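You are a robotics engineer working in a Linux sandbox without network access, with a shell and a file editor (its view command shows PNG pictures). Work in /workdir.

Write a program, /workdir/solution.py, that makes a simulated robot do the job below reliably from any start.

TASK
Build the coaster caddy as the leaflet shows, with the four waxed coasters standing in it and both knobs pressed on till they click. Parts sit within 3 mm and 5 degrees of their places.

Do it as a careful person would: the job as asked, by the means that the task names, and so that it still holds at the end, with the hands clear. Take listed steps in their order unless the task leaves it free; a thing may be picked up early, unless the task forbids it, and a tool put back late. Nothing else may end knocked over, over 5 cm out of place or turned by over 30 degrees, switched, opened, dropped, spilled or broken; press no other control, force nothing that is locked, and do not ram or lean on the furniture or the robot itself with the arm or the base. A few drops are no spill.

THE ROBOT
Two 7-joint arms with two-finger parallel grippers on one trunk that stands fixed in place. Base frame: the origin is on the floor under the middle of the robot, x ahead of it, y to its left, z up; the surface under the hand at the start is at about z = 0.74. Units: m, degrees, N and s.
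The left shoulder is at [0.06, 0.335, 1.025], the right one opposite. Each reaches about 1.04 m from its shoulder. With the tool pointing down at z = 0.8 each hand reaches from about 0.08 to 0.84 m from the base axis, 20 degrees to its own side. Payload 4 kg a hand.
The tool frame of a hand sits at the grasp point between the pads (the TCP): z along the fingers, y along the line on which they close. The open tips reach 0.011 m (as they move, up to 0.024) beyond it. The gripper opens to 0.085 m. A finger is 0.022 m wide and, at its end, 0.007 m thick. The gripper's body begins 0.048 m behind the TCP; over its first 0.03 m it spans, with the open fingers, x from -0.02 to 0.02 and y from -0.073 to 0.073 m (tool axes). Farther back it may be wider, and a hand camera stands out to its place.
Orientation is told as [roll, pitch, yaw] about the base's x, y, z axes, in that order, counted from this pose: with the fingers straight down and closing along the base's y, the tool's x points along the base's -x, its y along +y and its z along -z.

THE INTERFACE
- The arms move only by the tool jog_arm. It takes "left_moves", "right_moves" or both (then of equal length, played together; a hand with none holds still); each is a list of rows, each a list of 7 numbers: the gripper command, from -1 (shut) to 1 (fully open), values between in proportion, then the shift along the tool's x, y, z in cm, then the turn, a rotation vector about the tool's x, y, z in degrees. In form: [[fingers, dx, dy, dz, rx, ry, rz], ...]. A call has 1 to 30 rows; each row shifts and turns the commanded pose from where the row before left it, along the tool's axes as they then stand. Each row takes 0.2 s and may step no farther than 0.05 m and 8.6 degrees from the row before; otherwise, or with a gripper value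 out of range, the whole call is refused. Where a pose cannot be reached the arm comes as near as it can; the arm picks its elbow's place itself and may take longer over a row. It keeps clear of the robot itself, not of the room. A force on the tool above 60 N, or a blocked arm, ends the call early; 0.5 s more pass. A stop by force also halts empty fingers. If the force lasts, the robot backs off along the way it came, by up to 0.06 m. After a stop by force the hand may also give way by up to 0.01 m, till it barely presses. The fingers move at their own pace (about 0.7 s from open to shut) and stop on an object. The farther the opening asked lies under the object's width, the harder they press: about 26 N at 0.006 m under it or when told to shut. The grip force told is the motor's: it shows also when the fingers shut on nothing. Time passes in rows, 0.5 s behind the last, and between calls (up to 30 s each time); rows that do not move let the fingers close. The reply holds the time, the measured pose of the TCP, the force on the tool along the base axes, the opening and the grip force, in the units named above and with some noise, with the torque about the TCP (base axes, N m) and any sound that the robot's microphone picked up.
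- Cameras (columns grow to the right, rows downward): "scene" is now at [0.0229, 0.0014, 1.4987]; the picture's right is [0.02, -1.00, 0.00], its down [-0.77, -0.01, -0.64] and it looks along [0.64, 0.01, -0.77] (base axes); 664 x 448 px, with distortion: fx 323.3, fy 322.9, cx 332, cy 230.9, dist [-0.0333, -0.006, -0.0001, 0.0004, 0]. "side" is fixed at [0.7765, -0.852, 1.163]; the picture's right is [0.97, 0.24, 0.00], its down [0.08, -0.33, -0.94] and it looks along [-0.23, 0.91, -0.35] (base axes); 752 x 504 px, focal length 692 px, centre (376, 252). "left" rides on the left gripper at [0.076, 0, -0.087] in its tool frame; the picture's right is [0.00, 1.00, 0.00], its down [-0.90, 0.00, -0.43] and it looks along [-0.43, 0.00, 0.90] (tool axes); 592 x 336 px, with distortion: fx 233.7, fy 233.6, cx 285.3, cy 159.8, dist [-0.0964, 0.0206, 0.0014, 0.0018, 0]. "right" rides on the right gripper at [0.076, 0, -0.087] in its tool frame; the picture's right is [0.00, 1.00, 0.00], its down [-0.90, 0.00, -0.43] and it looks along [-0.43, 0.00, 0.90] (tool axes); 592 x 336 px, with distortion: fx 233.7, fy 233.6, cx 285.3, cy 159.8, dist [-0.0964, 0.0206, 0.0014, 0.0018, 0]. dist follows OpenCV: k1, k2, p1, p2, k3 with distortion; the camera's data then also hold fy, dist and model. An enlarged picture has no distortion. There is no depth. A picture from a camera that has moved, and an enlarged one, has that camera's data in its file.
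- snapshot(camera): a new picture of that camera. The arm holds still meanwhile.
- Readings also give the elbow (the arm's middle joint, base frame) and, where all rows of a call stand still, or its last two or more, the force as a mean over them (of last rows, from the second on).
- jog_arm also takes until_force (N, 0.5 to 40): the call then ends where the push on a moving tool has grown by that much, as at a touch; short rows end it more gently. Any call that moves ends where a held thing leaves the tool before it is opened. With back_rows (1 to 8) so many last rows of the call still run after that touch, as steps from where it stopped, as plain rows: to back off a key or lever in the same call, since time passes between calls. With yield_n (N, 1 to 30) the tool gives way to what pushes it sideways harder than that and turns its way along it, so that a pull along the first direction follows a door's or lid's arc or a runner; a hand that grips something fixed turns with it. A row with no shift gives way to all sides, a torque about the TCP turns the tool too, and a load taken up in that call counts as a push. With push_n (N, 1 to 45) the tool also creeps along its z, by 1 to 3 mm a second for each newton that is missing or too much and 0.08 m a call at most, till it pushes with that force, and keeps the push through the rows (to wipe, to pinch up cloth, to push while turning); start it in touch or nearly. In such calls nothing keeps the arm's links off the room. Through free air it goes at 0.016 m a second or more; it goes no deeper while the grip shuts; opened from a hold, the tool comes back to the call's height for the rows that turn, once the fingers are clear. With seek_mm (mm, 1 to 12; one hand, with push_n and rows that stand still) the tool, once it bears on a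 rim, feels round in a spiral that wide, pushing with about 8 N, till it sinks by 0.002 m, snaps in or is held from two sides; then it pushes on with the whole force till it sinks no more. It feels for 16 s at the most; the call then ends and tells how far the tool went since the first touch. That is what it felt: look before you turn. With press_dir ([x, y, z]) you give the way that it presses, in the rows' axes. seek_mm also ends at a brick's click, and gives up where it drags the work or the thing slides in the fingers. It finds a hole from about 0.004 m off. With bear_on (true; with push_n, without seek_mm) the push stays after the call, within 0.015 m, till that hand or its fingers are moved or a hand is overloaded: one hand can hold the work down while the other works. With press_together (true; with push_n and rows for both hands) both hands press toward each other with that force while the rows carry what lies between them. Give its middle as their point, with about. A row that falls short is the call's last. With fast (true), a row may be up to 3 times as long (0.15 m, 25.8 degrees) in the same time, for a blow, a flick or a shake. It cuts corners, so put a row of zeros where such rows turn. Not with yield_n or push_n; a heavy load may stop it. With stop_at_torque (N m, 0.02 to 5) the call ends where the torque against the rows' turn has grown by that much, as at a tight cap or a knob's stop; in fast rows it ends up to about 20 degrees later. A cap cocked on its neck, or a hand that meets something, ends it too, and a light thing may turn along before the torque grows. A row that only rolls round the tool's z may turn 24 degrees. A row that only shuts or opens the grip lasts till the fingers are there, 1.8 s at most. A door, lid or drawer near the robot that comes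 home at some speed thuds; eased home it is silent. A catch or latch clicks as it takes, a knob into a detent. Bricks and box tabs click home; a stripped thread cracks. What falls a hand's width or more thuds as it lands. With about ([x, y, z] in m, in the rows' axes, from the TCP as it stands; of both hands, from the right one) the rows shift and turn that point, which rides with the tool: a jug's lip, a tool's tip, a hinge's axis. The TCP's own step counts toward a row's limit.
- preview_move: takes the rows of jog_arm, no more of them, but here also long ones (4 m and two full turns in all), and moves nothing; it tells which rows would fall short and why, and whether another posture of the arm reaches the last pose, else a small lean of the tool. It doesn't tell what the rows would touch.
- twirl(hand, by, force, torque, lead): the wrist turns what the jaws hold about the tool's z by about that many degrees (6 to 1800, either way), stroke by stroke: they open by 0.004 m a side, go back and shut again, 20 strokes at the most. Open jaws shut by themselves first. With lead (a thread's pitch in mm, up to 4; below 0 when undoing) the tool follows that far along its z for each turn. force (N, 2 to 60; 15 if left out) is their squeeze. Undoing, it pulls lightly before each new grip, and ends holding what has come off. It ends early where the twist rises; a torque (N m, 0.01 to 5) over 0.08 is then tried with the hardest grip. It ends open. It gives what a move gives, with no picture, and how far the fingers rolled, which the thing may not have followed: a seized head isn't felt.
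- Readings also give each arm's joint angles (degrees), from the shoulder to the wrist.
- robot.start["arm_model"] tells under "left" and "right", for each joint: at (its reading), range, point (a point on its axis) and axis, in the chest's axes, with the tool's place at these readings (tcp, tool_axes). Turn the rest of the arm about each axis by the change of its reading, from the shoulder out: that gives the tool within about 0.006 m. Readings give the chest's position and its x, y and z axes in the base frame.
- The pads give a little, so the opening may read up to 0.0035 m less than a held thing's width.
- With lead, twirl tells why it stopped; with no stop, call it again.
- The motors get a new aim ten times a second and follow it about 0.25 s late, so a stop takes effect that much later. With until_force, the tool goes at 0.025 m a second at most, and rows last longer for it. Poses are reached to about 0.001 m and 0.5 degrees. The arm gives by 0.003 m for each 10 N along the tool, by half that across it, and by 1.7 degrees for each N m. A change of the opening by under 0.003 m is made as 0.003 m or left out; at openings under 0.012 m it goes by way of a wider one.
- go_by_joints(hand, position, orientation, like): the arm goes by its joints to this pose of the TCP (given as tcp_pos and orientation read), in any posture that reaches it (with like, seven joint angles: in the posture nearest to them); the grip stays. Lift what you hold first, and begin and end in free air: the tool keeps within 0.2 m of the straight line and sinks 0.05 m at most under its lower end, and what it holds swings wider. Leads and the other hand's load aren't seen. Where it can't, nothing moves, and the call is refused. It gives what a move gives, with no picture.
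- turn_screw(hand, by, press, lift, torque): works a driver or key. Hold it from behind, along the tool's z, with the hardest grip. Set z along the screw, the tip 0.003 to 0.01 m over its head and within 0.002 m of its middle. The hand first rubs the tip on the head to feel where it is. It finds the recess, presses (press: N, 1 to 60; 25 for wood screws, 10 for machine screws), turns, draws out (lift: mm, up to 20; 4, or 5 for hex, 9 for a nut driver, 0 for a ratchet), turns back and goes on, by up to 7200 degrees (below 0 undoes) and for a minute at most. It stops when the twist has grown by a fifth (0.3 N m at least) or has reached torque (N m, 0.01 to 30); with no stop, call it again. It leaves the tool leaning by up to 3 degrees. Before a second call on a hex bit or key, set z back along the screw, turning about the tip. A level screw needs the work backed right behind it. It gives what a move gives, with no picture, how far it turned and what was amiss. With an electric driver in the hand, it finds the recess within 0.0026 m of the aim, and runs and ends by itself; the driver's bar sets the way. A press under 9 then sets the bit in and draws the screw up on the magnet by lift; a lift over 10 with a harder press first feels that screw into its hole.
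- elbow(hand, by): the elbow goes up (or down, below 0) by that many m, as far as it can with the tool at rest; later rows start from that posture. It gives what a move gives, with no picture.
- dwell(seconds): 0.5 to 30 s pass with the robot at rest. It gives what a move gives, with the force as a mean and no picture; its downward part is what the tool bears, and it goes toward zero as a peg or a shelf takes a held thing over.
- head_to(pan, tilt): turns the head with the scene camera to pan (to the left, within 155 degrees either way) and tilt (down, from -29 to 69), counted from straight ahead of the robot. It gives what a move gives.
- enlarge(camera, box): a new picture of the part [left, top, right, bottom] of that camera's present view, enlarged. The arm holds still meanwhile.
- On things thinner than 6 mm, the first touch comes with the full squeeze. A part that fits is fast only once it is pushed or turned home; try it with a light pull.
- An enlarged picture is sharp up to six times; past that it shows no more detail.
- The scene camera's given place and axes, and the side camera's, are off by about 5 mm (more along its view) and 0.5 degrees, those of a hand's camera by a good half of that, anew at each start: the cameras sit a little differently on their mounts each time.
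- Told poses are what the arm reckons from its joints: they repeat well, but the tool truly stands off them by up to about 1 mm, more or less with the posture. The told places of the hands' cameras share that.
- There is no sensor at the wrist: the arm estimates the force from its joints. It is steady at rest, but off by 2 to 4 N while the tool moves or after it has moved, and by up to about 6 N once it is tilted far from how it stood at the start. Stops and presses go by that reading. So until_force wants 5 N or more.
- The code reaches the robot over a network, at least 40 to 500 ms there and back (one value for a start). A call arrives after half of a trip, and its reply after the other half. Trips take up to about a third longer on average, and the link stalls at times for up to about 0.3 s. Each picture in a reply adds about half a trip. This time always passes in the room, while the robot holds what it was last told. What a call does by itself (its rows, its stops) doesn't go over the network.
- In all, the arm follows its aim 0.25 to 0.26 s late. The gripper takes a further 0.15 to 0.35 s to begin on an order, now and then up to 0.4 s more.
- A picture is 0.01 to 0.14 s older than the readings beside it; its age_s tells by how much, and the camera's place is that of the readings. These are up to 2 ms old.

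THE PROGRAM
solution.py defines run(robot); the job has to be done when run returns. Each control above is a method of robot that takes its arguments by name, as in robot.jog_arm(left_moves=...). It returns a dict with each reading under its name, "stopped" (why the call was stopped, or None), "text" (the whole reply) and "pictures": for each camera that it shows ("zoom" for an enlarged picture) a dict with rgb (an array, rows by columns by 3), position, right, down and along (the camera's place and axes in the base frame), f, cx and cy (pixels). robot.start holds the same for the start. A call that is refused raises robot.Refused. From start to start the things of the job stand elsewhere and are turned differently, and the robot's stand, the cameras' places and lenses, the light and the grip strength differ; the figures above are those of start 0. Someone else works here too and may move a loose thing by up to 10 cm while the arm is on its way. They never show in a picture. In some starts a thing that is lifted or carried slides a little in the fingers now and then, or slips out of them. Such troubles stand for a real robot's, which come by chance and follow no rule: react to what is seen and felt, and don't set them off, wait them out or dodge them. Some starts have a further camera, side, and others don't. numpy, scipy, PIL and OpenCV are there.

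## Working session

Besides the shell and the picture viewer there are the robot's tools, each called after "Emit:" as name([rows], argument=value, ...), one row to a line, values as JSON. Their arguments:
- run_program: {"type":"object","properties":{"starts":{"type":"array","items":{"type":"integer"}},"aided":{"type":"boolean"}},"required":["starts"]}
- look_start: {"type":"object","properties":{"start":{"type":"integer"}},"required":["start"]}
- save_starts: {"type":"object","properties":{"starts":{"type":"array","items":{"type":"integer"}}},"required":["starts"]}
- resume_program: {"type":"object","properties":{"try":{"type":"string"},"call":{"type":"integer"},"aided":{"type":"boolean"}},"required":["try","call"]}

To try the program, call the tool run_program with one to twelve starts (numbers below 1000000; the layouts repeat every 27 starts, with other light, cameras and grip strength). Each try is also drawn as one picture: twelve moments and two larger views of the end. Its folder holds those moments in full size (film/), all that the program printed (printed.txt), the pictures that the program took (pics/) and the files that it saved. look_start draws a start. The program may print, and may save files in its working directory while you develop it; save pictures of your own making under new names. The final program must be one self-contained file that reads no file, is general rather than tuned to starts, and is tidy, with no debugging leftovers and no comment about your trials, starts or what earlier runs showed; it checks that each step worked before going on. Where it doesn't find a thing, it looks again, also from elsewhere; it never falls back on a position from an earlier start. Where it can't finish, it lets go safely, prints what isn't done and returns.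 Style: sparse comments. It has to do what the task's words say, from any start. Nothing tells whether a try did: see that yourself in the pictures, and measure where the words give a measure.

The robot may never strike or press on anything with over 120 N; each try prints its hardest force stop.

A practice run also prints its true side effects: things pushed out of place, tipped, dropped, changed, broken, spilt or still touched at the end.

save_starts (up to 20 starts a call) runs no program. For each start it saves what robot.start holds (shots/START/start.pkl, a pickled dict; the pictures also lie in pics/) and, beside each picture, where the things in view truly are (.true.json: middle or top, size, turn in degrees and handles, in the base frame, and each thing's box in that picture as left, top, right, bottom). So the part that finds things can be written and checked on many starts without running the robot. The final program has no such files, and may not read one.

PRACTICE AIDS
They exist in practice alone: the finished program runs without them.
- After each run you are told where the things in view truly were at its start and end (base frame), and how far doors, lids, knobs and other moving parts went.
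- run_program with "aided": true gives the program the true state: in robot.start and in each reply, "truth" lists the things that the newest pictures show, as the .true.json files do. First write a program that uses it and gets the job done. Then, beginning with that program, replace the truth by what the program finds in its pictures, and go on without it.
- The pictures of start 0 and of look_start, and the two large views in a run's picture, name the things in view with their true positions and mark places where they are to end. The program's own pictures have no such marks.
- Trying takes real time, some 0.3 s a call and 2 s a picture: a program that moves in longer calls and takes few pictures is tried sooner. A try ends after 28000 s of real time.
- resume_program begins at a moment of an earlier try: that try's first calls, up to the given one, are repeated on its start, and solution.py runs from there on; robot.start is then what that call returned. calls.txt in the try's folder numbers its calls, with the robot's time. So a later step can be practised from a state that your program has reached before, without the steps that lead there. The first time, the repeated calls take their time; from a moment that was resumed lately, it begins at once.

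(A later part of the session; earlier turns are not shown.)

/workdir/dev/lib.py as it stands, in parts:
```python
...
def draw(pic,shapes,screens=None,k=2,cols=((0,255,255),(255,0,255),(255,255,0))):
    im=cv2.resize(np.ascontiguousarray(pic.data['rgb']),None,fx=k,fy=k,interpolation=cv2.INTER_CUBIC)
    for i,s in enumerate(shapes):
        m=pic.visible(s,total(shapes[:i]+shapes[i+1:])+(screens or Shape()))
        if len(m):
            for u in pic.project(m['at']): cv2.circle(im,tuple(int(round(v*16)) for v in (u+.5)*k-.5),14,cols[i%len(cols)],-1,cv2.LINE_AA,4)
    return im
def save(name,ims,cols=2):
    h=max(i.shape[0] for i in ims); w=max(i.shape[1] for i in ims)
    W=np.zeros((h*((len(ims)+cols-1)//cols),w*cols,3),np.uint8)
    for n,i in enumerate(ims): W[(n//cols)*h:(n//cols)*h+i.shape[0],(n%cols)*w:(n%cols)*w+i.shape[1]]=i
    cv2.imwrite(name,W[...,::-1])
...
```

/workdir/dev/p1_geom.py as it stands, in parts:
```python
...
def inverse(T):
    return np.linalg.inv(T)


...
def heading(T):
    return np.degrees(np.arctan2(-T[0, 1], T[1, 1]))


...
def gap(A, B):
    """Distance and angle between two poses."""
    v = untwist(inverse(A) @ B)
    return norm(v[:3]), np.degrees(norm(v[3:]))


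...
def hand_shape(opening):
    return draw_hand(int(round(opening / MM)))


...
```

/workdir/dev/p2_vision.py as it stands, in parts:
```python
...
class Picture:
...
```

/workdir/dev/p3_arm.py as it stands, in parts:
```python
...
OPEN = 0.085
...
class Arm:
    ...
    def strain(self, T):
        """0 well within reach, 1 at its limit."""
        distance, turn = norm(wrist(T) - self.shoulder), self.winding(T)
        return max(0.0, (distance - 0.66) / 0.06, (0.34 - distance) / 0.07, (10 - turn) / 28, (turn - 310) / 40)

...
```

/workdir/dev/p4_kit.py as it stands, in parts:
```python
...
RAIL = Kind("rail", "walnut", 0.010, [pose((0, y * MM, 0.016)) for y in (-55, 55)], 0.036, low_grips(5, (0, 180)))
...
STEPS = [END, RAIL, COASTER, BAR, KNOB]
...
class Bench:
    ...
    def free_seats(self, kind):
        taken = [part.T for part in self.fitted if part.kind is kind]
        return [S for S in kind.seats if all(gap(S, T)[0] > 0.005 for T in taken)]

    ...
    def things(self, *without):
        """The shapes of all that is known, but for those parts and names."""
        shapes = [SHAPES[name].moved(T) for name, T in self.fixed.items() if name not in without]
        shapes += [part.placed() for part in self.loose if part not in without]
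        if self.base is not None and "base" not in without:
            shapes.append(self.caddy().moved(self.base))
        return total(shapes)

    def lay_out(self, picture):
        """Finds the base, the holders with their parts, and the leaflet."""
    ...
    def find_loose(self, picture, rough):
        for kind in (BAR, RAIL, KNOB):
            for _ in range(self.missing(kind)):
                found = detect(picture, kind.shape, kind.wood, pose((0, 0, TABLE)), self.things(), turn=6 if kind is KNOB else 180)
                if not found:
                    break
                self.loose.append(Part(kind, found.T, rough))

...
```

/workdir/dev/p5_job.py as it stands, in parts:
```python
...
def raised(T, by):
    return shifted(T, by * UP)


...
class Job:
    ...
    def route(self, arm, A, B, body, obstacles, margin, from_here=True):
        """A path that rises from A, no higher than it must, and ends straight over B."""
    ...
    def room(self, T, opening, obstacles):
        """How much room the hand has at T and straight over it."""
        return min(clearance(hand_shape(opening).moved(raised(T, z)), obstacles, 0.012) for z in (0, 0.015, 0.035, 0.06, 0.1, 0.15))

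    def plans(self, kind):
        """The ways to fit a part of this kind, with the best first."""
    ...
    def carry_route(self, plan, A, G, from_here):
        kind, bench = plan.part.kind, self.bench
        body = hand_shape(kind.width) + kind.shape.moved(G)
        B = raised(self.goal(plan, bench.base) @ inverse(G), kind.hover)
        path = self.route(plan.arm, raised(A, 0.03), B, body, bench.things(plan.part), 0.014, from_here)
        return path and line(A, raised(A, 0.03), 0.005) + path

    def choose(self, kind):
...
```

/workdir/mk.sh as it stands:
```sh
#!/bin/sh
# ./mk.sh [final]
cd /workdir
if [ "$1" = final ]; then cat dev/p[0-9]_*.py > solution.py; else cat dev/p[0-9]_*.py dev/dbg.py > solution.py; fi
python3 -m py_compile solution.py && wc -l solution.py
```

```bash
cd /workdir; cat dev/p5_job.py dev/dbg.py dev/h.py; cat tmp/a.py
```

```text
# ---------------------------------------------------------------- the job

LOW_THINGS = slab(rectangle(100, 1100, -700, 500), 700, TABLE / MM + 12)


def raised(T, by):
    return shifted(T, by * UP)


def between_pads(G):
    """A part's pose in the tool frame, as flat jaws leave it."""
    G = G.copy()
    G[1, 3] = 0.0
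    side = np.sign(G[1, 1])
    x = unit(G[:3, 0] * [1, 0, 1])
    G[:3, :3] = np.transpose([x, (0, side, 0), np.cross(x, (0, side, 0))])
    return G


@dataclass
class Plan:
    arm: Arm
    part: Part
    grip: np.ndarray  # the tool in the part's frame
    seat: np.ndarray  # the part on the base
    tilt: float
    cost: float


class Job:
    def __init__(self, robot):
        self.robot = robot
        self.arms = [Arm(robot, side) for side in ("left", "right")]
        self.bench = Bench()
        self.held = None  # (arm, part, the part's pose in the tool frame)

    # -------- moving

    def route(self, arm, A, B, body, obstacles, margin, from_here=True):
        """A path that rises from A, no higher than it must, and ends straight over B."""
        obstacles = obstacles + self.bench.keep_off + LOW_THINGS
        for level in min(A[2, 3], B[2, 3]) + np.arange(0, 0.31, 0.025):
            start, end = (raised(T, max(0.0, level - T[2, 3])) for T in (A, B))
            across = arm.sweep(start, end, from_here)
            if all(clearance(body.moved(T), obstacles, margin) >= margin for T in [across[-1], start] + across[:-1]):
                return line(A, start, 0.02) + across
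        return None

    def travel(self, arm, B):
        for other in self.arms:
            if other is not arm:
                self.park(other)
        path = self.route(arm, arm.T, B, hand_shape(OPEN), self.bench.things(), 0.03)
        if not path:
            raise Trouble("there is no free way for the hand")
        rise = next(i for i, T in enumerate(path + [B @ pose((1, 0, 0))]) if norm(T[:2, 3] - arm.T[:2, 3]) > 0.001)
        self.move(arm, path[:rise])
        arm.command = 1.0
        self.move(arm, path[rise:])

    def move(self, arm, path, **options):
        stopped = arm.follow(path, **options)
        self.check_hold()
        if stopped:
            raise Trouble(f"the {arm.side} hand was stopped: {stopped}")

    def park(self, arm):
        if gap(arm.T, arm.rest)[0] > 0.03:
            if self.bench.base is None:
                up = raised(arm.T, max(0.0, 1.08 - arm.T[2, 3]))
                path = line(arm.T, up, 0.03) + arm.sweep(up, arm.rest)
            else:
                path = self.route(arm, arm.T, arm.rest, hand_shape(arm.width), self.bench.things(), 0.03)
            if not path:
                raise Trouble("there is no free way for the hand")
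            self.move(arm, path)

    def check_hold(self):
        if self.held and self.held[0].width < self.held[1].kind.width - 0.005:
            name, self.held = self.held[1].kind.name, None
            raise Trouble(f"the {name} slipped out")

    # -------- looking

    def overview(self, pan=-8, tilt=56):
        for arm in self.arms:
            self.park(arm)
        self.robot.head_to(pan=pan, tilt=tilt)
        whole = Picture(self.robot.snapshot(camera="scene")["pictures"]["scene"])
        corners = whole.project(np.array([(0.18, 0.38, TABLE), (0.18, -0.6, TABLE), (0.8, 0.45, 1.03), (0.95, -0.5, 1.0)]))
        box = np.clip([corners.min(0), corners.max(0)], 0, whole.size).astype(int).ravel().tolist()
        return Picture(self.robot.enlarge(camera="scene", box=box)["pictures"]["zoom"])

    def survey(self):
        for arm in self.arms:
            arm.calibrate(Picture(self.robot.start["pictures"][arm.side], arm.T @ CAMERA))
        for pan, tilt in ((-8, 56), (5, 50), (-20, 62)):
            picture = self.overview(pan, tilt)
            if self.bench.lay_out(picture):
                self.bench.find_loose(picture, True)
                return
        raise Trouble("the kit wasn't found")

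    # -------- planning

    def seat_choices(self, kind):
        seats = self.bench.free_seats(kind)
        done = [part.T for part in self.bench.fitted if part.kind is kind]
        if kind is COASTER:  # along the row, all facing one way
            seats = [min(seats, key=lambda S: min(gap(S, T)[0] for T in done))] if done else [seats[0], seats[-1]]
        for S, turn, tilt in product(seats, kind.turns, kind.tilts):
            seat = S @ pose(yaw=turn)
            yield seat, tilt, 5.0 * (kind is COASTER and bool(done) and gap(seat, done[0])[1] > 90) + abs(tilt) / 20

    def goal(self, plan, base):
        return base @ plan.seat @ pose(roll=plan.tilt)

    def room(self, T, opening, obstacles):
        """How much room the hand has at T and straight over it."""
        return min(clearance(hand_shape(opening).moved(raised(T, z)), obstacles, 0.012) for z in (0, 0.015, 0.035, 0.06, 0.1, 0.15))

    def plans(self, kind):
        """The ways to fit a part of this kind, with the best first."""
        bench = self.bench
        part = min((part for part in bench.loose if part.kind is kind), key=lambda part: gap(part.T, bench.base)[0])
        around = bench.things(part) + bench.keep_off
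        strain = lambda arm, T: max(arm.strain(T), arm.strain(raised(T, 0.08)))
        found = []
        for arm, (grip_cost, grip) in product(self.arms, kind.grips):
            take = part.T @ grip
            if strain(arm, take) > 1.1:
                continue
            room = self.room(take, kind.width + 0.016, around)
            if room < 0.0:
                continue
            cost = grip_cost + strain(arm, take) ** 2 + 2 * (1 - room / 0.012) ** 2
            cost += gap(arm.T, take)[0] / 2 + abs(arm.winding(take) - 180 + arm.joints[6]) / 900
            for seat, tilt, seat_cost in self.seat_choices(kind):
                plan = Plan(arm, part, grip, seat, tilt, cost + seat_cost)
                put = self.goal(plan, bench.base) @ grip
                plan.cost += strain(arm, put) ** 2 + abs(arm.winding(put) - arm.winding(take)) / 600 - gap(take, put)[0]
                if strain(arm, put) <= 1.1:
                    found.append(plan)
        found = sorted(found, key=lambda plan: plan.cost)[:80]
        for plan in found:
            room = self.room(self.goal(plan, bench.base) @ plan.grip, kind.width + 0.004, around)
            plan.cost += 2 * (1 - room / 0.012) ** 2 + 100 * (room < -0.004)
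        return sorted((plan for plan in found if plan.cost < 100), key=lambda plan: plan.cost)

    def carry_route(self, plan, A, G, from_here):
        kind, bench = plan.part.kind, self.bench
        body = hand_shape(kind.width) + kind.shape.moved(G)
        B = raised(self.goal(plan, bench.base) @ inverse(G), kind.hover)
        path = self.route(plan.arm, raised(A, 0.03), B, body, bench.things(plan.part), 0.014, from_here)
        return path and line(A, raised(A, 0.03), 0.005) + path

    def choose(self, kind):
        for plan in self.plans(kind)[:12]:
            arm, take = plan.arm, plan.part.T @ plan.grip
            to = self.route(arm, arm.T, raised(take, 0.06), hand_shape(OPEN), self.bench.things(), 0.03)
            on = to and self.carry_route(plan, take, inverse(plan.grip), False)
            if on and arm.can_follow(to + [take] + on + [self.goal(plan, self.bench.base) @ plan.grip]):
                return plan
        raise Trouble(f"the {kind.name} can't be reached")

    # -------- the steps

    def approach(self, kind):
        """Brings a hand over a part of this kind that it has just seen."""
        for _ in range(4):
            if not any(part.kind is kind for part in self.bench.loose):
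                self.look_for(kind)
            plan = self.choose(kind)
            before = plan.part.T
            self.travel(plan.arm, raised(before @ plan.grip, 0.06))
            if not self.bench.update(plan.arm.look(), plan.part):
                self.look_for_base()
            elif plan.part in self.bench.loose and gap(before, plan.part.T)[0] < 0.03:
                around = self.bench.things(plan.part) + self.bench.keep_off
                if self.room(plan.part.T @ plan.grip, kind.width + 0.016, around) > 0.0:
                    return plan
        raise Trouble(f"no {kind.name} was found to take")

    def look_for(self, kind):
        self.bench.find_loose(self.overview(), True)
        if not any(part.kind is kind for part in self.bench.loose):
            raise Trouble(f"no {kind.name} was found")

    def look_for_base(self):
        if not self.bench.find_base(self.overview()):
            raise Trouble("the base wasn't found")
        self.bench.rough.add("base")

    def take(self, plan):
        arm, part = plan.arm, plan.part
        T = part.T @ plan.grip
        arm.command = 2 * (part.kind.width + 0.016) / OPEN - 1
        over = raised(T, arm.T[2, 3] - T[2, 3])
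        self.move(arm, line(arm.T, over, 0.01) + [over] * 3)
        self.move(arm, line(arm.T, T, 0.005), until_force=10)
        arm.settle(T, 0.0008)
        arm.grip(0.0)
        if not -0.004 < arm.width - part.kind.width < 0.002:
            raise Trouble(f"the fingers didn't close on the {part.kind.name}")
        self.bench.loose.remove(part)
        G = inverse(arm.T) @ part.T
        if part.kind is KNOB:
            G[1, 3] = 0.0
        self.held = (arm, part, G if part.kind is KNOB else between_pads(G))

    def sight(self):
        """Measures the held part and the caddy in one picture."""
        arm, part, G = self.held
        picture = arm.look()
        self.check_hold()
        pad = pose((0, 0, 0.012), roll=90)
        shape, screens = part.kind.shape.moved(inverse(pad) @ G), self.bench.things()
        guess = fit(picture, [Guess(shape, arm.T @ pad, spread(2, 0.7, 0.4, 0.4, 0.3, 0 if part.kind is KNOB else 1.5))], screens, 0.003)
        self.held = (arm, part, inverse(arm.T) @ guess.T @ inverse(pad) @ G)
        if not self.bench.check_base(picture, guess.placed()):
            raise Trouble("the caddy isn't where it was")

    def aim(self, plan):
        """The tool pose that seats the held part."""
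        arm, part, G = self.held
        goal = self.goal(plan, self.bench.base)
        T = goal @ inverse(G)
        flat = goal @ inverse(G if part.kind is KNOB else between_pads(G))
        return shifted(flat, T[:3, 3] - flat[:3, 3]) if False else shifted(flat, goal[:3, 3] - (flat @ G)[:3, 3])

    def insert(self, plan):
        arm, kind = plan.arm, plan.part.kind
        for _ in range(4):
            self.sight()
            hover = raised(self.aim(plan), kind.hover)
            distance, angle = gap(arm.T, hover)
            if distance < 0.006 and angle < 2:
                break
            over = raised(hover, max(0.0, arm.T[2, 3] - hover[2, 3]))
            self.move(arm, line(arm.T, over, 0.01, 3) + [over])
            self.move(arm, line(over, hover, 0.005), until_force=8)
        T = self.aim(plan)
        near = raised(T, kind.hover - 0.006)
        self.move(arm, line(arm.T, near, 0.002, 0.5))
        arm.settle(near)
        arm.follow(line(near, raised(T, -0.002), 0.002), until_force=7)
        self.check_hold()
        short = arm.T[2, 3] - T[2, 3]
        if kind is KNOB:
            down = (-UP @ arm.T[:3, :3]).tolist()
            arm.jog([[arm.command] + [0.0] * 6] * 15, push_n=30, press_dir=down)
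            short = arm.T[2, 3] - T[2, 3]
        if short > 0.002:
            raise Trouble(f"the {kind.name} didn't go home")

    def let_go(self, plan):
        arm, part, _ = self.held
        self.held = None
        arm.grip(part.kind.width + (0.005 if part.kind is COASTER else 0.012))
        part.T = plan.seat
        self.bench.fitted.append(part)
        self.move(arm, line(arm.T, raised(arm.T, 0.07), 0.008))

    def confirm(self, plan):
        plan.arm.grip(0.05)
        picture = plan.arm.look()
        self.bench.check_base(picture)
        screens = self.bench.things("base") + self.bench.caddy(plan.part).moved(self.bench.base)
        guess = Guess(plan.part.kind.shape, self.bench.base @ plan.seat, spread(0.7, 0.7, 4, 0.5, 1, 0.5))
        fit(picture, [guess], screens, 0.004)
        return guess

    def fit_one(self, kind):
        plan = self.approach(kind)
        self.take(plan)
        path = self.carry_route(plan, plan.arm.T, self.held[2], True)
        if not path:
            raise Trouble(f"there is no free way for the {kind.name}")
        self.move(plan.arm, path)
        self.insert(plan)
        self.let_go(plan)
        self.confirm(plan)

    def build(self):
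        self.survey()
        for kind in STEPS:
            while self.bench.free_seats(kind):
                self.fit_one(kind)
        for arm in self.arms:
            self.park(arm)


def run(robot):
    job = Job(robot)
    try:
        job.build()
    except Trouble as trouble:
        print("Not done:", trouble)


# ---- development hooks (not part of the final program)
import pickle, time, traceback
_L = open("log.txt", "w")
_T0 = time.time()
np.set_printoptions(precision=2, suppress=True, linewidth=220)
def LOG(*a):
    print("%4.0f" % (time.time() - _T0), *a, file=_L, flush=True)
def _show(v): return np.r_[v[:3] * 1000, np.degrees(v[3:])]
def _p(T): return "(%.1f %.1f %.1f | %s)" % (*(T[:3, 3] * 1000), np.round(Rotation.from_matrix(T[:3, :3]).as_euler("xyz", degrees=True), 1))
_N = [0, 0]
_JOB = [None]
class _Spy:
    def __init__(s, robot):
        s._r = robot; s.start = robot.start; s.Refused = robot.Refused; s.truth = robot.start.get("truth")
    def __getattr__(s, name):
        f = getattr(s._r, name)
        def call(**k):
            _N[0] += 1
            try:
                r = f(**k)
            except s.Refused as e:
                LOG("  #%d" % _N[0], name, "REFUSED", e); raise
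            if name == "jog_arm":
                side = "left" if "left_moves" in k else "right"
                extra = {a: b for a, b in k.items() if not a.endswith("moves")}
                known = ("clock", "left_", "right_", "chest", "head")
                rest = [l for l in r["text"].split("\n") if l.strip() and not l.startswith(known) and not l.startswith("truth")]
                LOG("  #%d t%.0f" % (_N[0], r["clock"]), side[0], len(k[side + "_moves"]), extra or "", r[side + "_tcp_pos"], r[side + "_orientation"], "F", r[side + "_force"], "w", r[side + "_gripper_width"], "J", np.round(r[side + "_joint angles"]).astype(int), " ".join(rest)[:400])
            elif name == "preview_move":
                LOG("  #%d" % _N[0], "preview", r["text"][:160].replace("\n", " "))
            elif name in ("snapshot", "enlarge"):
                s.truth = r.get("truth")
                LOG("  #%d" % _N[0], name, k.get("camera"))
            return r
        return call
def _wrap(cls, name, after):
    f = getattr(cls, name)
    def g(self, *a, **k):
        r = f(self, *a, **k); after(self, r, *a); return r
    setattr(cls, name, g)
def _state(tag, picture):
    job = _JOB[0]; b = job.bench
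    st = dict(tag=tag, call=_N[0], data=picture.data, T=picture.T, hand=[(a.side, a.T, a.width) for a in job.arms], base=b.base, fixed=dict(b.fixed), rough=set(b.rough),
              loose=[(p.kind.name, p.T, p.rough) for p in b.loose], fitted=[(p.kind.name, p.T) for p in b.fitted],
              held=job.held and (job.held[0].side, job.held[1].kind.name, job.held[2]), truth=job.robot.truth)
    pickle.dump(st, open("p%03d.pkl" % _N[0], "wb"))
_wrap(Arm, "look", lambda s, r: _state(s.side, r))
_wrap(Job, "overview", lambda s, r, *a: _state("scene", r))
_wrap(Arm, "calibrate", lambda s, r, *a: LOG("calibrate", s.side, round(r, 2), _show(untwist(inverse(CAMERA) @ s.camera))))
_wrap(Job, "choose", lambda s, r, *a: LOG("PLAN", r.part.kind.name, r.arm.side, "cost %.2f" % r.cost, "part", _p(r.part.T), "grip", _p(r.grip @ DOWN), "seat", _p(r.seat), r.tilt))
_fit = fit
def fit(picture, guesses, *a, **k):
    r = _fit(picture, guesses, *a, **k)
    import sys
    caller = sys._getframe(1).f_code.co_name
    if caller == "refit": caller = sys._getframe(2).f_code.co_name
    if caller not in ("detect", "<genexpr>"):
        LOG("    fit", caller, "sup %.2f n %d" % (r.support, r.seen), "chg", _show(r.change), "err", _show(r.error), _p(r.T))
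    return r
def _truth(s, r, *a):
    for t in s.robot.truth or []:
        if "caddy" in t["name"] and "leaflet" not in t["name"] or "waxed" in t["name"]:
            b = s.bench.base
            if norm(np.array(t["centre"][:2]) - b[:2, 3]) < 0.09:
                LOG("      true", t["name"], np.round(apply(inverse(b), t["centre"]) * 1000, 1), "yaw", round(wrap(t["yaw"] - heading(b)), 1), "tilt", t["tilt"])
_wrap(Job, "confirm", _truth)
_init = Job.__init__
def _init2(self, robot):
    _JOB[0] = self; _init(self, robot)
Job.__init__ = _init2
_tinit = Trouble.__init__
Trouble.__init__ = lambda s, *a: (LOG("TROUBLE", *a), _tinit(s, *a))[1]
_run = run
def run(robot):
    _run(_Spy(robot))
    LOG("end")
exec(open('/workdir/dev/lib.py').read().replace('os.path.abspath(__file__)','"/workdir/dev/x"'))
exec(open('dev/h.py').read())
class Rb:
    Refused=KeyError
    def preview_move(s,**k): return {'text':''}
for f in ['runs/010_start27/log.pkl','runs/011_start28/log.pkl']:
    r=Rb(); r.start=pickle.load(open('shots/0/start.pkl','rb'))
    job=Job(r); p=Picture(pickle.load(open(f,'rb'))[1][0]); b=job.bench
    print(b.lay_out(p)); b.find_loose(p,True)
    for a in job.arms: a.T=a.rest
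    for kind in STEPS:
        while b.free_seats(kind):
            t=time.time(); plan=job.choose(kind); take=plan.part.T@plan.grip
            path=job.carry_route(plan,take,inverse(plan.grip),False)
            print(kind.name,plan.arm.side,'%.2f %.1fs'%(plan.cost,time.time()-t),'lean %.0f'%np.degrees(np.arcsin(-take[2,0]*-1)),'wind %.0f %.0f'%(plan.arm.winding(take),plan.arm.winding(path[-1])),'rise %.0f'%((max(T[2,3] for T in path)-take[2,3])*1000),plan.seat[:3,3]*1000,plan.tilt)
            b.loose.remove(plan.part); plan.part.T=plan.seat; b.fitted.append(plan.part)
```

```bash
cd /workdir; cat dev/lib.py; time python3 tmp/a.py; ls runs | tail -30
```

```text
import os,sys,pickle,json,time,glob
_d=os.path.dirname(os.path.abspath(__file__))
for _f in sorted(glob.glob(_d+'/p[0-9]_*.py')): exec(compile(open(_f).read(),_f,'exec'))
np.set_printoptions(precision=2,suppress=True,linewidth=200)
def draw(pic,shapes,screens=None,k=2,cols=((0,255,255),(255,0,255),(255,255,0))):
    im=cv2.resize(np.ascontiguousarray(pic.data['rgb']),None,fx=k,fy=k,interpolation=cv2.INTER_CUBIC)
    for i,s in enumerate(shapes):
        m=pic.visible(s,total(shapes[:i]+shapes[i+1:])+(screens or Shape()))
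        if len(m):
            for u in pic.project(m['at']): cv2.circle(im,tuple(int(round(v*16)) for v in (u+.5)*k-.5),14,cols[i%len(cols)],-1,cv2.LINE_AA,4)
    return im
def save(name,ims,cols=2):
    h=max(i.shape[0] for i in ims); w=max(i.shape[1] for i in ims)
    W=np.zeros((h*((len(ims)+cols-1)//cols),w*cols,3),np.uint8)
    for n,i in enumerate(ims): W[(n//cols)*h:(n//cols)*h+i.shape[0],(n%cols)*w:(n%cols)*w+i.shape[1]]=i
    cv2.imwrite(name,W[...,::-1])
def tcp(r,h):
    ro,pi,ya=r[h+'_orientation']; return pose(r[h+'_tcp_pos'],ya,pi,ro)@DOWN
def show(v): return np.r_[v[:3]*1000,np.degrees(v[3:])]
def truth_of(s):
    out=[]
    for f in sorted(glob.glob(f'/workdir/shots/{s}/pics/*.true.json')):
        for t in json.load(open(f))['things']:
            if not any(u['name']==t['name'] and u['centre']==t['centre'] for u in out): out.append(t)
    return out
def wire(im,pic,shape,k,col=(255,0,255)):
    for s in shape.solids:
        for u in pic.project(s.wire):
            if abs(u).max()<5000: cv2.circle(im,tuple(int(round(v)) for v in (u+.5)*k-.5),1,col,-1)
    return im
True
end piece right 1.45 0.2s lean 22 wind 148 167 rise 51 [66.  0.  0.] 0
end piece right 1.62 0.1s lean 32 wind 141 153 rise 51 [-66.   0.   0.] 0
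rail right 0.45 0.5s lean 0 wind 69 73 rise 105 [ 0. 55. 16.] 0
rail left 1.01 0.5s lean 12 wind 211 158 rise 205 [  0. -55.  16.] 0
coaster left 1.64 0.8s lean -20 wind 84 86 rise 205 [ 39.   0. -14.] 2
coaster left 2.91 0.6s lean -30 wind 90 91 rise 205 [ 13.   0. -14.] 2
coaster left 3.20 0.6s lean -30 wind 90 91 rise 205 [-13.   0. -14.] 2
coaster right 3.61 0.7s lean -30 wind 15 333 rise 205 [-39.   0. -14.] 2
handle bar left 1.45 0.4s lean 24 wind 179 160 rise 205 [  0.   0. 132.] 0
knob left 1.25 3.0s lean 0 wind 45 42 rise 198 [ 66.   0. 144.] 0
knob right 1.91 0.7s lean -24 wind 8 11 rise 198 [-66.   0. 144.] 0
True
end piece right 0.19 0.6s lean 0 wind 16 32 rise 51 [66.  0.  0.] 0
end piece right 0.22 0.4s lean 0 wind 8 18 rise 51 [-66.   0.   0.] 0
003_start1
004_start1
005_start1
006_start1
007_start1
008_start1
009_start1
010_start27
010_start48
011_start28
011_start29
011_start30
011_start31
011_start32
011_start33
011_start34
011_start35
011_start36
011_start37
011_start38
011_start39Traceback (most recent call last):
  File "/workdir/tmp/a.py", line 12, in <module>
    t=time.time(); plan=job.choose(kind); take=plan.part.T@plan.grip
                        ~~~~~~~~~~^^^^^^
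  File "/workdir/dev/p5_job.py", line 166, in choose
    raise Trouble(f"the {kind.name} can't be reached")
Trouble: the rail can't be reached

real	0m22.783s
user	0m21.938s
sys	0m1.413s
```

View /workdir/start0/pics/000_scene.png

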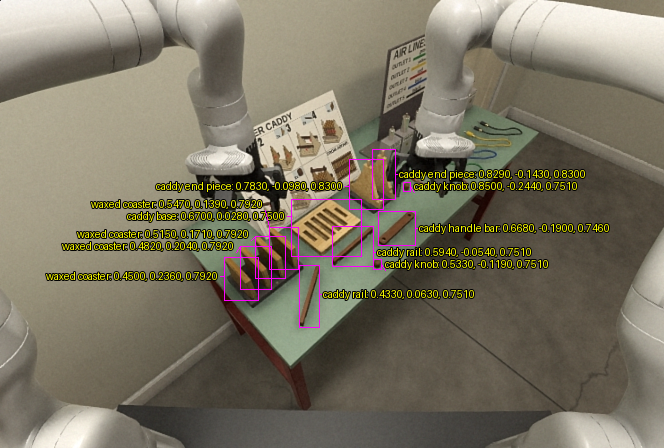

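View /workdir/start0/pics/000_side.png

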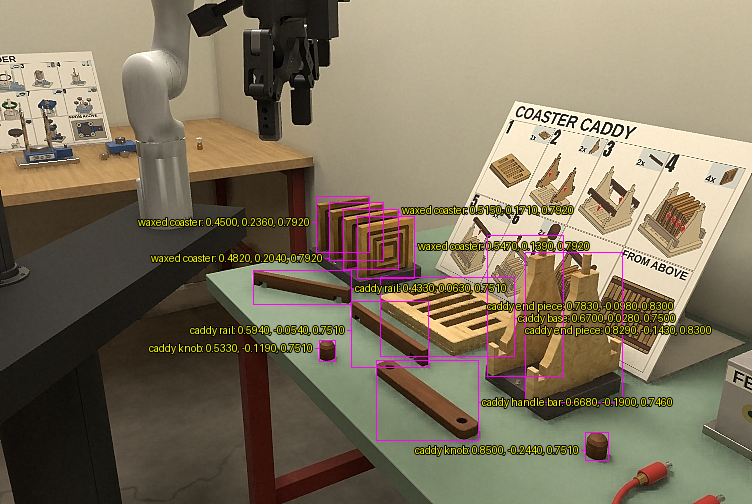

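```bash
cd /workdir; cat > tmp/b.py <<'E'
exec(open('dev/h.py').read())
class Rb:
    Refused=KeyError
    def preview_move(s,**k): return {'text':''}
f='runs/011_start28/log.pkl'
r=Rb(); r.start=pickle.load(open('shots/0/start.pkl','rb'))
job=Job(r); p=Picture(pickle.load(open(f,'rb'))[1][0]); b=job.bench
print(b.lay_out(p)); b.find_loose(p,True)
for a in job.arms: a.T=a.rest
for kind in STEPS[:1]:
    while b.free_seats(kind):
        plan=job.choose(kind)
        b.loose.remove(plan.part); plan.part.T=plan.seat; b.fitted.append(plan.part)
print([(q.kind.name,q.T[:3,3],heading(q.T)) for q in b.loose], b.base[:3,3],heading(b.base))
pl=job.plans(RAIL); print(len(pl))
part=min((q for q in b.loose if q.kind is RAIL),key=lambda q:gap(q.T,b.base)[0])
for c,g in RAIL.grips:
    print([round(job.room(part.T@g,0.026,s)*1000,1) for s in (b.things(part),b.keep_off)], [round(a.strain(part.T@g),2) for a in job.arms])
for plan in pl[:12]:
    arm,take=plan.arm,plan.part.T@plan.grip
    to=job.route(arm,arm.T,raised(take,0.06),hand_shape(OPEN),b.things(),0.03)
    on=job.carry_route(plan,take,inverse(plan.grip),False)
    print(plan.cost,bool(to),bool(on))
im=draw(p,[b.things()],k=1); save('tmp/o.png',[im],1)
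E
python3 tmp/b.py
```

```text
True
[('coaster', array([0.48, 0.12, 0.74]), np.float64(-0.2159424076501946)), ('coaster', array([0.48, 0.16, 0.74]), np.float64(-0.2159424076501946)), ('coaster', array([0.48, 0.21, 0.74]), np.float64(-0.2159424076501946)), ('coaster', array([0.48, 0.25, 0.74]), np.float64(-0.2159424076501946)), ('handle bar', array([ 0.32, -0.08,  0.74]), np.float64(61.899379309934005)), ('rail', array([0.31, 0.18, 0.74]), np.float64(96.0197962952299)), ('rail', array([0.37, 0.13, 0.74]), np.float64(95.7250334957041)), ('knob', array([ 0.49, -0.39,  0.74]), np.float64(-1.0041106203927324e-06)), ('knob', array([ 0.38, -0.25,  0.74]), np.float64(-1.173180731267283e-06))] [ 0.47 -0.07  0.76] 97.03122020592181
0
[np.float64(-4.0), 12.0] [0.0, np.float64(0.26)]
[np.float64(-8.7), 12.0] [0.0, np.float64(0.13)]
[np.float64(-8.7), 12.0] [0.0, 0.0]
[np.float64(-4.9), 12.0] [0.0, 0.0]
[np.float64(-6.0), 12.0] [np.float64(0.0), np.float64(0.36)]
[np.float64(-4.5), 12.0] [np.float64(0.42), np.float64(0.44)]
[np.float64(-3.1), 12.0] [np.float64(0.63), np.float64(1.04)]
[np.float64(-4.0), 12.0] [0.0, 0.0]
[np.float64(-6.0), 12.0] [np.float64(0.0), 0.0]
[np.float64(-4.5), 12.0] [np.float64(0.42), np.float64(0.2)]
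[np.float64(-3.1), 12.0] [np.float64(0.63), np.float64(1.04)]
[np.float64(-8.7), 12.0] [np.float64(0.15), 0.0]
[np.float64(-8.7), 12.0] [np.float64(0.29), 0.0]
[np.float64(-1.2), 12.0] [np.float64(0.39), 0.0]
```

```bash
cd /workdir; ./mk.sh
```

```text
1280 solution.py
```

Emit:
run_program(starts=[3], aided=true)

```text
start 3: the program ran to its end; ended at 100 s after 59 calls; force stops 0; side effects: none; picture: runs/012_start3/film.png
truly, at the start (base frame, m): caddy base middle [0.526, -0.04, 0.75], turned -169.0 degrees; waxed coaster middle [0.535, 0.299, 0.792], turned 0.0 degrees; waxed coaster middle [0.535, 0.253, 0.792], turned 0.0 degrees; waxed coaster middle [0.535, 0.207, 0.792], turned 0.0 degrees; waxed coaster middle [0.535, 0.161, 0.792], turned 0.0 degrees; caddy end piece middle [0.535, -0.173, 0.83], turned -90.0 degrees; caddy rail middle [0.379, 0.212, 0.751], turned -82.0 degrees; caddy end piece middle [0.535, -0.237, 0.83], turned -90.0 degrees; caddy rail middle [0.436, 0.165, 0.751], turned -76.0 degrees; caddy handle bar middle [0.388, -0.1, 0.746], turned 91.0 degrees; caddy knob middle [0.43, -0.276, 0.751], turned 85.0 degrees; caddy knob middle [0.359, 0.073, 0.751], turned 94.0 degrees; coaster caddy leaflet middle [0.744, -0.008, 0.873], turned -90.0 degrees; red hose plug middle [0.495, -0.378, 0.747], turned -90.0 degrees; red hose plug middle [0.495, -0.432, 0.747], turned -90.0 degrees; red trainer hose middle [0.403, -0.443, 0.744]
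truly, at the end (base frame, m): caddy base middle [0.526, -0.04, 0.75], turned -169.0 degrees; waxed coaster middle [0.535, 0.299, 0.792], turned 0.0 degrees; waxed coaster middle [0.535, 0.253, 0.792], turned 0.0 degrees; waxed coaster middle [0.535, 0.207, 0.792], turned 0.0 degrees; waxed coaster middle [0.535, 0.161, 0.792], turned 0.0 degrees; caddy end piece middle [0.461, -0.053, 0.831], turned -169.0 degrees; caddy rail middle [0.379, 0.212, 0.751], turned -82.0 degrees; caddy end piece middle [0.591, -0.027, 0.831], turned 11.0 degrees; caddy rail middle [0.436, 0.165, 0.751], turned -76.0 degrees; caddy handle bar middle [0.388, -0.1, 0.746], turned 91.0 degrees; caddy knob middle [0.43, -0.276, 0.751], turned 85.0 degrees; caddy knob middle [0.359, 0.073, 0.751], turned 94.0 degrees; coaster caddy leaflet middle [0.744, -0.008, 0.873], turned -90.0 degrees; red hose plug middle [0.495, -0.378, 0.747], turned -90.0 degrees
Not done: the rail can't be reached
```

```bash
cd /workdir; cut -c1-330 runs/012_start3/log.txt
```

```text
   0 calibrate left 1.0 [-1.12 -1.09 -0.72  0.07 -0.03  0.02]
   0 calibrate right 1.0 [-0.79 -0.49  2.84  0.05 -0.04 -0.02]
   3   #1 t5 l 23  [0.1292, 0.7497, 1.079] [-0.2, 0.0, 129.9] F [0.9, -0.4, 0.6] w 0.0853 J [-110   21  -43   81   14   84  118] left joints allow a turn about the tool's z of: [100.0, -310.0]
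   6   #2 t11 r 25  [0.1291, -0.7509, 1.0782] [0.0, 0.3, -129.8] F [-0.2, -1.6, 2.1] w 0.0853 J [-74  16  10  82  -3  83 134] right joints allow a turn about the tool's z of: [360.0, -50.0]
   8   #4 snapshot scene
   9   #5 enlarge scene
  19   #6 preview every row is in reach
  19 PLAN end piece right cost 0.44 part (545.4 -174.2 760.0 | [0.  0.  0.3]) grip (0.0 0.0 123.0 | [0. 0. 0.]) seat (-66.0 0.0 0.0 | [  0.   0. -90.]) 0
  20   #7 t21 r 1  [0.1294, -0.7505, 1.0784] [0.1, 0.1, -129.7] F [-0.3, -1.6, 2.5] w 0.0853 J [-74  16  10  82  -3  82 134] right joints allow a turn about the tool's z of: [360.0, -50.0]
  22   #8 t26 r 21  [0.5485, -0.1771, 0.9684] [0.3, 0.2, 0.1] F [-0.3, -1.0, -0.5] w 0.0853 J [ -4  36 -37  78  21  73 146] right joints allow a turn about the tool's z of: [360.0, -60.0]
  24   #10 snapshot right
  24     fit check_holders sup 0.76 n 167 chg [-0.55 -1.77  0.12  0.03 -0.08 -0.34] err [0.25 0.54 0.49 0.17 0.14 0.25] (534.3 226.7 760.1 | [ 0.  -0.1 -0.3])
  24     fit check_holders sup 0.84 n 346 chg [-0.07 -0.55 -0.14  0.02 -0.09 -0.22] err [0.11 0.09 0.23 0.06 0.07 0.07] (535.5 -204.8 759.9 | [ 0.  -0.1 -0.2])
  24     fit check_base sup 0.90 n 487 chg [ 1.09 -0.46 -1.05  0.07 -0.23  0.25] err [0.07 0.12 0.27 0.14 0.14 0.08] (526.9 -40.6 758.9 | [ 0.1 -0.2  0.3])
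  24     fit check_part sup 0.90 n 139 chg [ 0.14 -1.02 -0.02 -0.3  -0.29 -0.25] err [0.2  0.14 0.47 0.08 0.12 0.11] (535.6 -173.8 760.0 | [-0.3 -0.3 -0.2])
  24     fit check_part sup 0.75 n 24 chg [ 0.77 -0.14 -0.27 -0.02  0.01  0.  ] err [0.18 0.27 0.69 0.2  0.2  0.  ] (431.3 -276.6 739.7 | [-0.  0. -0.])
  26   #11 t30 r 5  [0.5362, -0.1729, 0.969] [-0.1, -0.1, -0.3] F [0.7, -1.2, -0.1] w 0.0281 J [ -3  35 -37  80  21  72 144] right joints allow a turn about the tool's z of: [360.0, -60.0]
  27   #12 t35 r 18 {'until_force': 10} [0.5364, -0.1733, 0.8823] [-0.1, -0.1, -0.4] F [0.7, 0.4, 1.8] w 0.0281 J [ -2  40 -35  88  25  60 141] right joints allow a turn about the tool's z of: [360.0, -60.0]
  28   #13 t35 r 1  [0.5356, -0.174, 0.8827] [-0.1, 0.4, 0.1] F [1.1, -0.2, 2.1] w 0.0281 J [ -3  40 -35  88  25  60 142] right joints allow a turn about the tool's z of: [360.0, -60.0]
  29   #14 t36 r 1  [0.5359, -0.1737, 0.883] [0.3, 0.0, -0.2] F [0.7, -0.8, 1.8] w 0.0281 J [ -3  40 -35  88  25  59 141] right joints allow a turn about the tool's z of: [360.0, -60.0]
  29   #15 t37 r 1  [0.5357, -0.1736, 0.8826] [0.2, 0.0, -0.2] F [0.8, -0.7, 1.9] w 0.0281 J [ -3  40 -35  88  25  60 141] right joints allow a turn about the tool's z of: [360.0, -60.0]
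  30   #16 t38 r 2  [0.5357, -0.1735, 0.8826] [0.2, 0.0, -0.2] F [0.7, -0.6, 1.8] w 0.0119 J [ -3  40 -35  88  25  60 141] right joints allow a turn about the tool's z of: [360.0, -60.0]
  34   #17 t43 r 21  [0.462, -0.0543, 0.9338] [0.0, -0.1, -78.7] F [1.9, -2.6, -0.4] w 0.0119 J [ 23  31 -18  87  11  63  58] right joints allow a turn about the tool's z of: [290.0, -160.0]
  36   #19 snapshot right
  36     fit sight sup 0.94 n 93 chg [ 1.06  0.83  0.06 -0.04  0.    0.59] err [0.33 0.42 0.11 0.15 0.28 0.25] (461.6 -53.3 920.7 | [-89.9   0.6 101.4])
  36     fit check_base sup 0.94 n 447 chg [-1.47 -0.33 -0.8  -0.13 -0.11 -0.14] err [0.09 0.08 0.24 0.15 0.14 0.07] (525.4 -41.0 759.2 | [-0.1 -0.1 -0.1])
  36   #20 t45 r 2  [0.461, -0.0543, 0.934] [0.1, 0.4, -79.1] F [0.9, -3.3, -0.5] w 0.0119 J [ 22  31 -18  88  10  62  58] right joints allow a turn about the tool's z of: [290.0, -160.0]
  37   #21 t47 r 5 {'until_force': 8} [0.4603, -0.0547, 0.9095] [0.1, 0.4, -79.1] F [-0.3, -1.2, 1.3] w 0.0119 J [ 23  33 -18  90  11  59  57] right joints allow a turn about the tool's z of: [290.0, -160.0]
  39   #23 snapshot right
  39     fit sight sup 0.87 n 93 chg [-0.08  0.05  0.01  0.18 -0.08  0.12] err [0.34 0.43 0.11 0.15 0.27 0.26] (460.1 -54.9 897.3 | [-89.9  -0.3 101. ])
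  39     fit check_base sup 0.96 n 440 chg [ 0.15 -0.3  -0.92 -0.07 -0.19  0.08] err [0.09 0.08 0.24 0.14 0.15 0.07] (525.6 -41.3 759.1 | [-0.1 -0.2  0.1])
  40   #24 t50 r 3  [0.4613, -0.055, 0.903] [-0.1, 0.9, -78.6] F [0.7, -0.6, 1.0] w 0.0119 J [ 22  33 -18  91  11  58  58] right joints allow a turn about the tool's z of: [290.0, -160.0]
  41   #25 t50 r 1  [0.4617, -0.0553, 0.9043] [0.0, 0.8, -79.1] F [0.9, -0.2, 0.7] w 0.0119 J [ 22  33 -18  90  11  58  58] right joints allow a turn about the tool's z of: [290.0, -160.0]
  41   #26 t51 r 1  [0.4617, -0.0553, 0.9032] [-0.1, 0.8, -79.1] F [1.0, 0.7, 0.7] w 0.0119 J [ 22  33 -18  91  11  58  58] right joints allow a turn about the tool's z of: [290.0, -160.0]
  42   #27 t52 r 1  [0.4617, -0.0551, 0.904] [-0.1, 0.8, -78.6] F [1.6, 0.6, 0.5] w 0.0119 J [ 22  33 -18  90  11  58  58] right joints allow a turn about the tool's z of: [290.0, -160.0]
  44   #28 t55 r 12 {'until_force': 7} [0.4612, -0.0543, 0.8841] [0.0, 0.4, -79.1] F [0.9, 0.3, 6.1] w 0.0119 J [ 23  35 -18  92  12  55  57] right joints allow a turn about the tool's z of: [290.0, -160.0]
  45   #29 t57 r 2  [0.4612, -0.0544, 0.8841] [0.0, 0.3, -79.1] F [1.4, -0.1, 1.5] w 0.0241 J [ 23  35 -18  92  12  55  57] right joints allow a turn about the tool's z of: [290.0, -160.0]
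  46   #30 t59 r 9  [0.4609, -0.0554, 0.9522] [0.0, 0.3, -79.1] F [1.9, -0.2, 1.0] w 0.0241 J [ 22  30 -19  86  10  66  58] right joints allow a turn about the tool's z of: [290.0, -160.0]
  47   #31 t61 r 2  [0.4608, -0.055, 0.952] [0.1, 0.6, -79.1] F [2.5, -0.6, 1.3] w 0.0499 J [ 22  30 -19  86  10  65  58] right joints allow a turn about the tool's z of: [290.0, -160.0]
  49   #33 snapshot right
  49     fit check_base sup 0.91 n 549 chg [-0.29  0.18 -0.11  0.    0.14 -0.16] err [0.08 0.08 0.23 0.09 0.05 0.07] (525.3 -41.1 759.9 | [ 0.   0.1 -0.2])
  49     fit confirm sup 0.83 n 101 chg [ 0.34  0.23 -0.3  -0.04  0.08 -0.05] err [0.31 0.4  1.63 0.18 0.45 0.33] (460.8 -53.9 759.7 | [ -0.    0.1 -79.1])
  49       true caddy base [  0.9   0.9 -10. ] yaw -179.9 tilt 0
  49       true caddy end piece [-65.4   0.5  71. ] yaw -179.9 tilt 0
  49   #34 preview every row is in reach
  49 PLAN end piece right cost 0.10 part (535.6 -236.8 760.0 | [0.  0.  0.1]) grip (0.0 0.0 123.0 | [  0.   0. 180.]) seat (66.0 0.0 0.0 | [ 0.  0. 90.]) 0
  50   #35 t63 r 1  [0.4604, -0.0552, 0.9679] [0.1, 0.7, -79.1] F [2.2, 1.5, -1.2] w 0.0499 J [ 22  29 -19  85   9  68  59] right joints allow a turn about the tool's z of: [290.0, -160.0]
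  51   #36 t67 r 15  [0.537, -0.2372, 0.9683] [-0.2, -0.1, -179.9] F [2.7, -0.4, -0.2] w 0.0853 J [15 28  6 85 -3 68 -8] right joints allow a turn about the tool's z of: [220.0, -240.0]
  53   #38 snapshot right
  53     fit check_base sup 0.86 n 610 chg [-0.78  1.2  -0.9   0.15  0.05  0.04] err [0.08 0.14 0.2  0.09 0.09 0.08] (524.5 -39.9 759.1 | [0.1 0.  0. ])
  53     fit check_part sup 0.90 n 105 chg [-1.5   0.04 -0.09  0.    0.15  0.08] err [0.21 0.41 0.53 0.17 0.15 0.38] (534.1 -236.8 759.9 | [0.  0.2 0.1])
  54     fit check_part sup 0.60 n 141 chg [-0.47 -0.37 -1.15 -0.16 -0.    0.49] err [0.4  0.26 0.5  0.18 0.2  0.2 ] (386.9 -100.1 738.8 | [-0.2  0.   0.5])
  54     fit check_part sup 0.78 n 141 chg [-0.19  0.02 -0.21 -0.06  0.08  1.1 ] err [0.39 0.95 0.68 0.19 0.2  0.12] (434.0 166.3 739.8 | [-0.1  0.1  1.1])
  54     fit check_part sup 0.58 n 26 chg [-1.04  1.09 -0.16 -0.    0.01 -0.  ] err [0.52 0.23 0.69 0.2  0.2  0.  ] (430.3 -275.5 739.8 | [-0.  0.  0.])
  55   #39 t70 r 4  [0.5332, -0.237, 0.9684] [0.4, 0.1, -179.8] F [1.8, -0.4, 0.0] w 0.0284 J [15 27  6 86 -3 67 -8] right joints allow a turn about the tool's z of: [220.0, -240.0]
  56   #40 t74 r 18 {'until_force': 10} [0.5332, -0.2363, 0.8836] [-0.1, 0.1, -179.8] F [0.1, -0.3, 2.2] w 0.0284 J [15 33  6 93 -4 54 -7] right joints allow a turn about the tool's z of: [220.0, -240.0]
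  57   #41 t75 r 1  [0.5344, -0.2366, 0.8829] [-0.1, 0.1, -179.8] F [0.5, -0.2, 2.2] w 0.0284 J [14 33  6 93 -4 54 -7] right joints allow a turn about the tool's z of: [220.0, -240.0]
  58   #42 t76 r 2  [0.5344, -0.2366, 0.8829] [-0.1, 0.1, -179.8] F [0.5, -0.4, 2.1] w 0.0119 J [14 33  6 93 -4 54 -7] right joints allow a turn about the tool's z of: [220.0, -240.0]
  62   #43 t82 r 24  [0.5901, -0.0279, 0.9343] [-0.4, 0.1, -79.3] F [1.2, -2.0, 0.5] w 0.0119 J [ 22  48 -18  56  14  78  64] right joints allow a turn about the tool's z of: [270.0, -130.0]
  64   #45 snapshot right
  64     fit sight sup 0.91 n 93 chg [ 0.72  0.85  0.06  0.04 -0.03  0.45] err [0.34 0.41 0.1  0.15 0.27 0.23] (589.3 -26.7 921.7 | [-89.6   0.4 100.6])
  64     fit check_base sup 0.89 n 576 chg [ 1.23 -1.29 -0.19 -0.03 -0.07 -0.06] err [0.07 0.08 0.16 0.09 0.1  0.07] (525.7 -41.2 759.8 | [-0.  -0.1 -0.1])
  65   #46 t84 r 2  [0.591, -0.0298, 0.9342] [0.3, 0.5, -78.9] F [1.0, -1.2, 1.2] w 0.0119 J [ 21  47 -19  57  14  77  64] right joints allow a turn about the tool's z of: [270.0, -130.0]
  66   #47 t86 r 5 {'until_force': 8} [0.5907, -0.0283, 0.9097] [-0.2, 0.6, -78.9] F [1.0, -1.4, 0.9] w 0.0119 J [ 21  49 -18  59  14  74  64] right joints allow a turn about the tool's z of: [270.0, -130.0]
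  67   #49 snapshot right
  67     fit sight sup 0.84 n 93 chg [-0.08  0.13 -0.04 -0.06 -0.03  0.05] err [0.35 0.43 0.1  0.14 0.27 0.27] (590.7 -28.3 897.4 | [-89.9  -0.6 101.1])
  67     fit check_base sup 0.91 n 556 chg [ 0.41  0.49 -0.48 -0.02 -0.05  0.  ] err [0.07 0.08 0.16 0.09 0.11 0.07] (526.1 -40.7 759.5 | [-0.  -0.1  0. ])
  68   #50 t88 r 3  [0.591, -0.0281, 0.9042] [-0.2, 0.6, -79.4] F [1.9, -0.5, 0.6] w 0.0119 J [ 21  49 -18  59  14  73  63] right joints allow a turn about the tool's z of: [270.0, -130.0]
  69   #51 t89 r 1  [0.5906, -0.0294, 0.9035] [0.3, 0.5, -78.9] F [2.3, -0.2, 0.9] w 0.0119 J [ 21  49 -18  60  14  72  63] right joints allow a turn about the tool's z of: [270.0, -130.0]
  69   #52 t90 r 1  [0.5912, -0.0282, 0.9038] [-0.1, 0.6, -79.4] F [2.4, 0.2, 0.9] w 0.0119 J [ 21  49 -18  59  14  73  63] right joints allow a turn about the tool's z of: [270.0, -130.0]
  70   #53 t90 r 1  [0.591, -0.0285, 0.9041] [0.1, 0.6, -79.3] F [1.8, 0.2, 1.5] w 0.0119 J [ 21  49 -18  60  14  73  63] right joints allow a turn about the tool's z of: [270.0, -130.0]
  72   #54 t93 r 12 {'until_force': 7} [0.5908, -0.0278, 0.8839] [0.1, 0.3, -78.8] F [0.6, 1.2, 3.3] w 0.0119 J [ 21  50 -18  61  14  70  63] right joints allow a turn about the tool's z of: [270.0, -130.0]
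  73   #55 t95 r 2  [0.5908, -0.0285, 0.8816] [0.1, 0.6, -78.8] F [1.6, 0.3, 0.6] w 0.0241 J [ 21  50 -18  62  14  70  63] right joints allow a turn about the tool's z of: [270.0, -130.0]
  74   #56 t97 r 9  [0.5905, -0.0284, 0.9522] [0.1, 0.6, -78.8] F [1.3, -1.2, 0.4] w 0.0241 J [ 21  47 -19  55  13  80  64] right joints allow a turn about the tool's z of: [270.0, -120.0]
  75   #57 t98 r 2  [0.5906, -0.0285, 0.9521] [0.1, 0.6, -78.8] F [1.4, -1.2, 0.6] w 0.0499 J [ 21  47 -19  55  13  80  64] right joints allow a turn about the tool's z of: [270.0, -120.0]
  76   #59 snapshot right
  76     fit check_base sup 0.92 n 682 chg [ 0.06 -0.03 -0.41  0.06 -0.06  0.11] err [0.06 0.07 0.16 0.05 0.05 0.05] (526.2 -40.7 759.6 | [ 0.1 -0.1  0.1])
  76     fit confirm sup 0.90 n 105 chg [-1.04  0.03  2.58 -0.01  0.99  0.21] err [0.23 0.39 1.29 0.17 0.33 0.32] (591.1 -29.2 762.6 | [ -0.    1.  101.2])
  76       true caddy base [ -0.    0.7 -10. ] yaw 180.0 tilt 0
  76       true caddy end piece [-66.3   0.4  71. ] yaw 180.0 tilt 0
  76       true caddy end piece [66.2  1.1 71. ] yaw -0.0 tilt 0
  77 TROUBLE the rail can't be reached
  77 end
```

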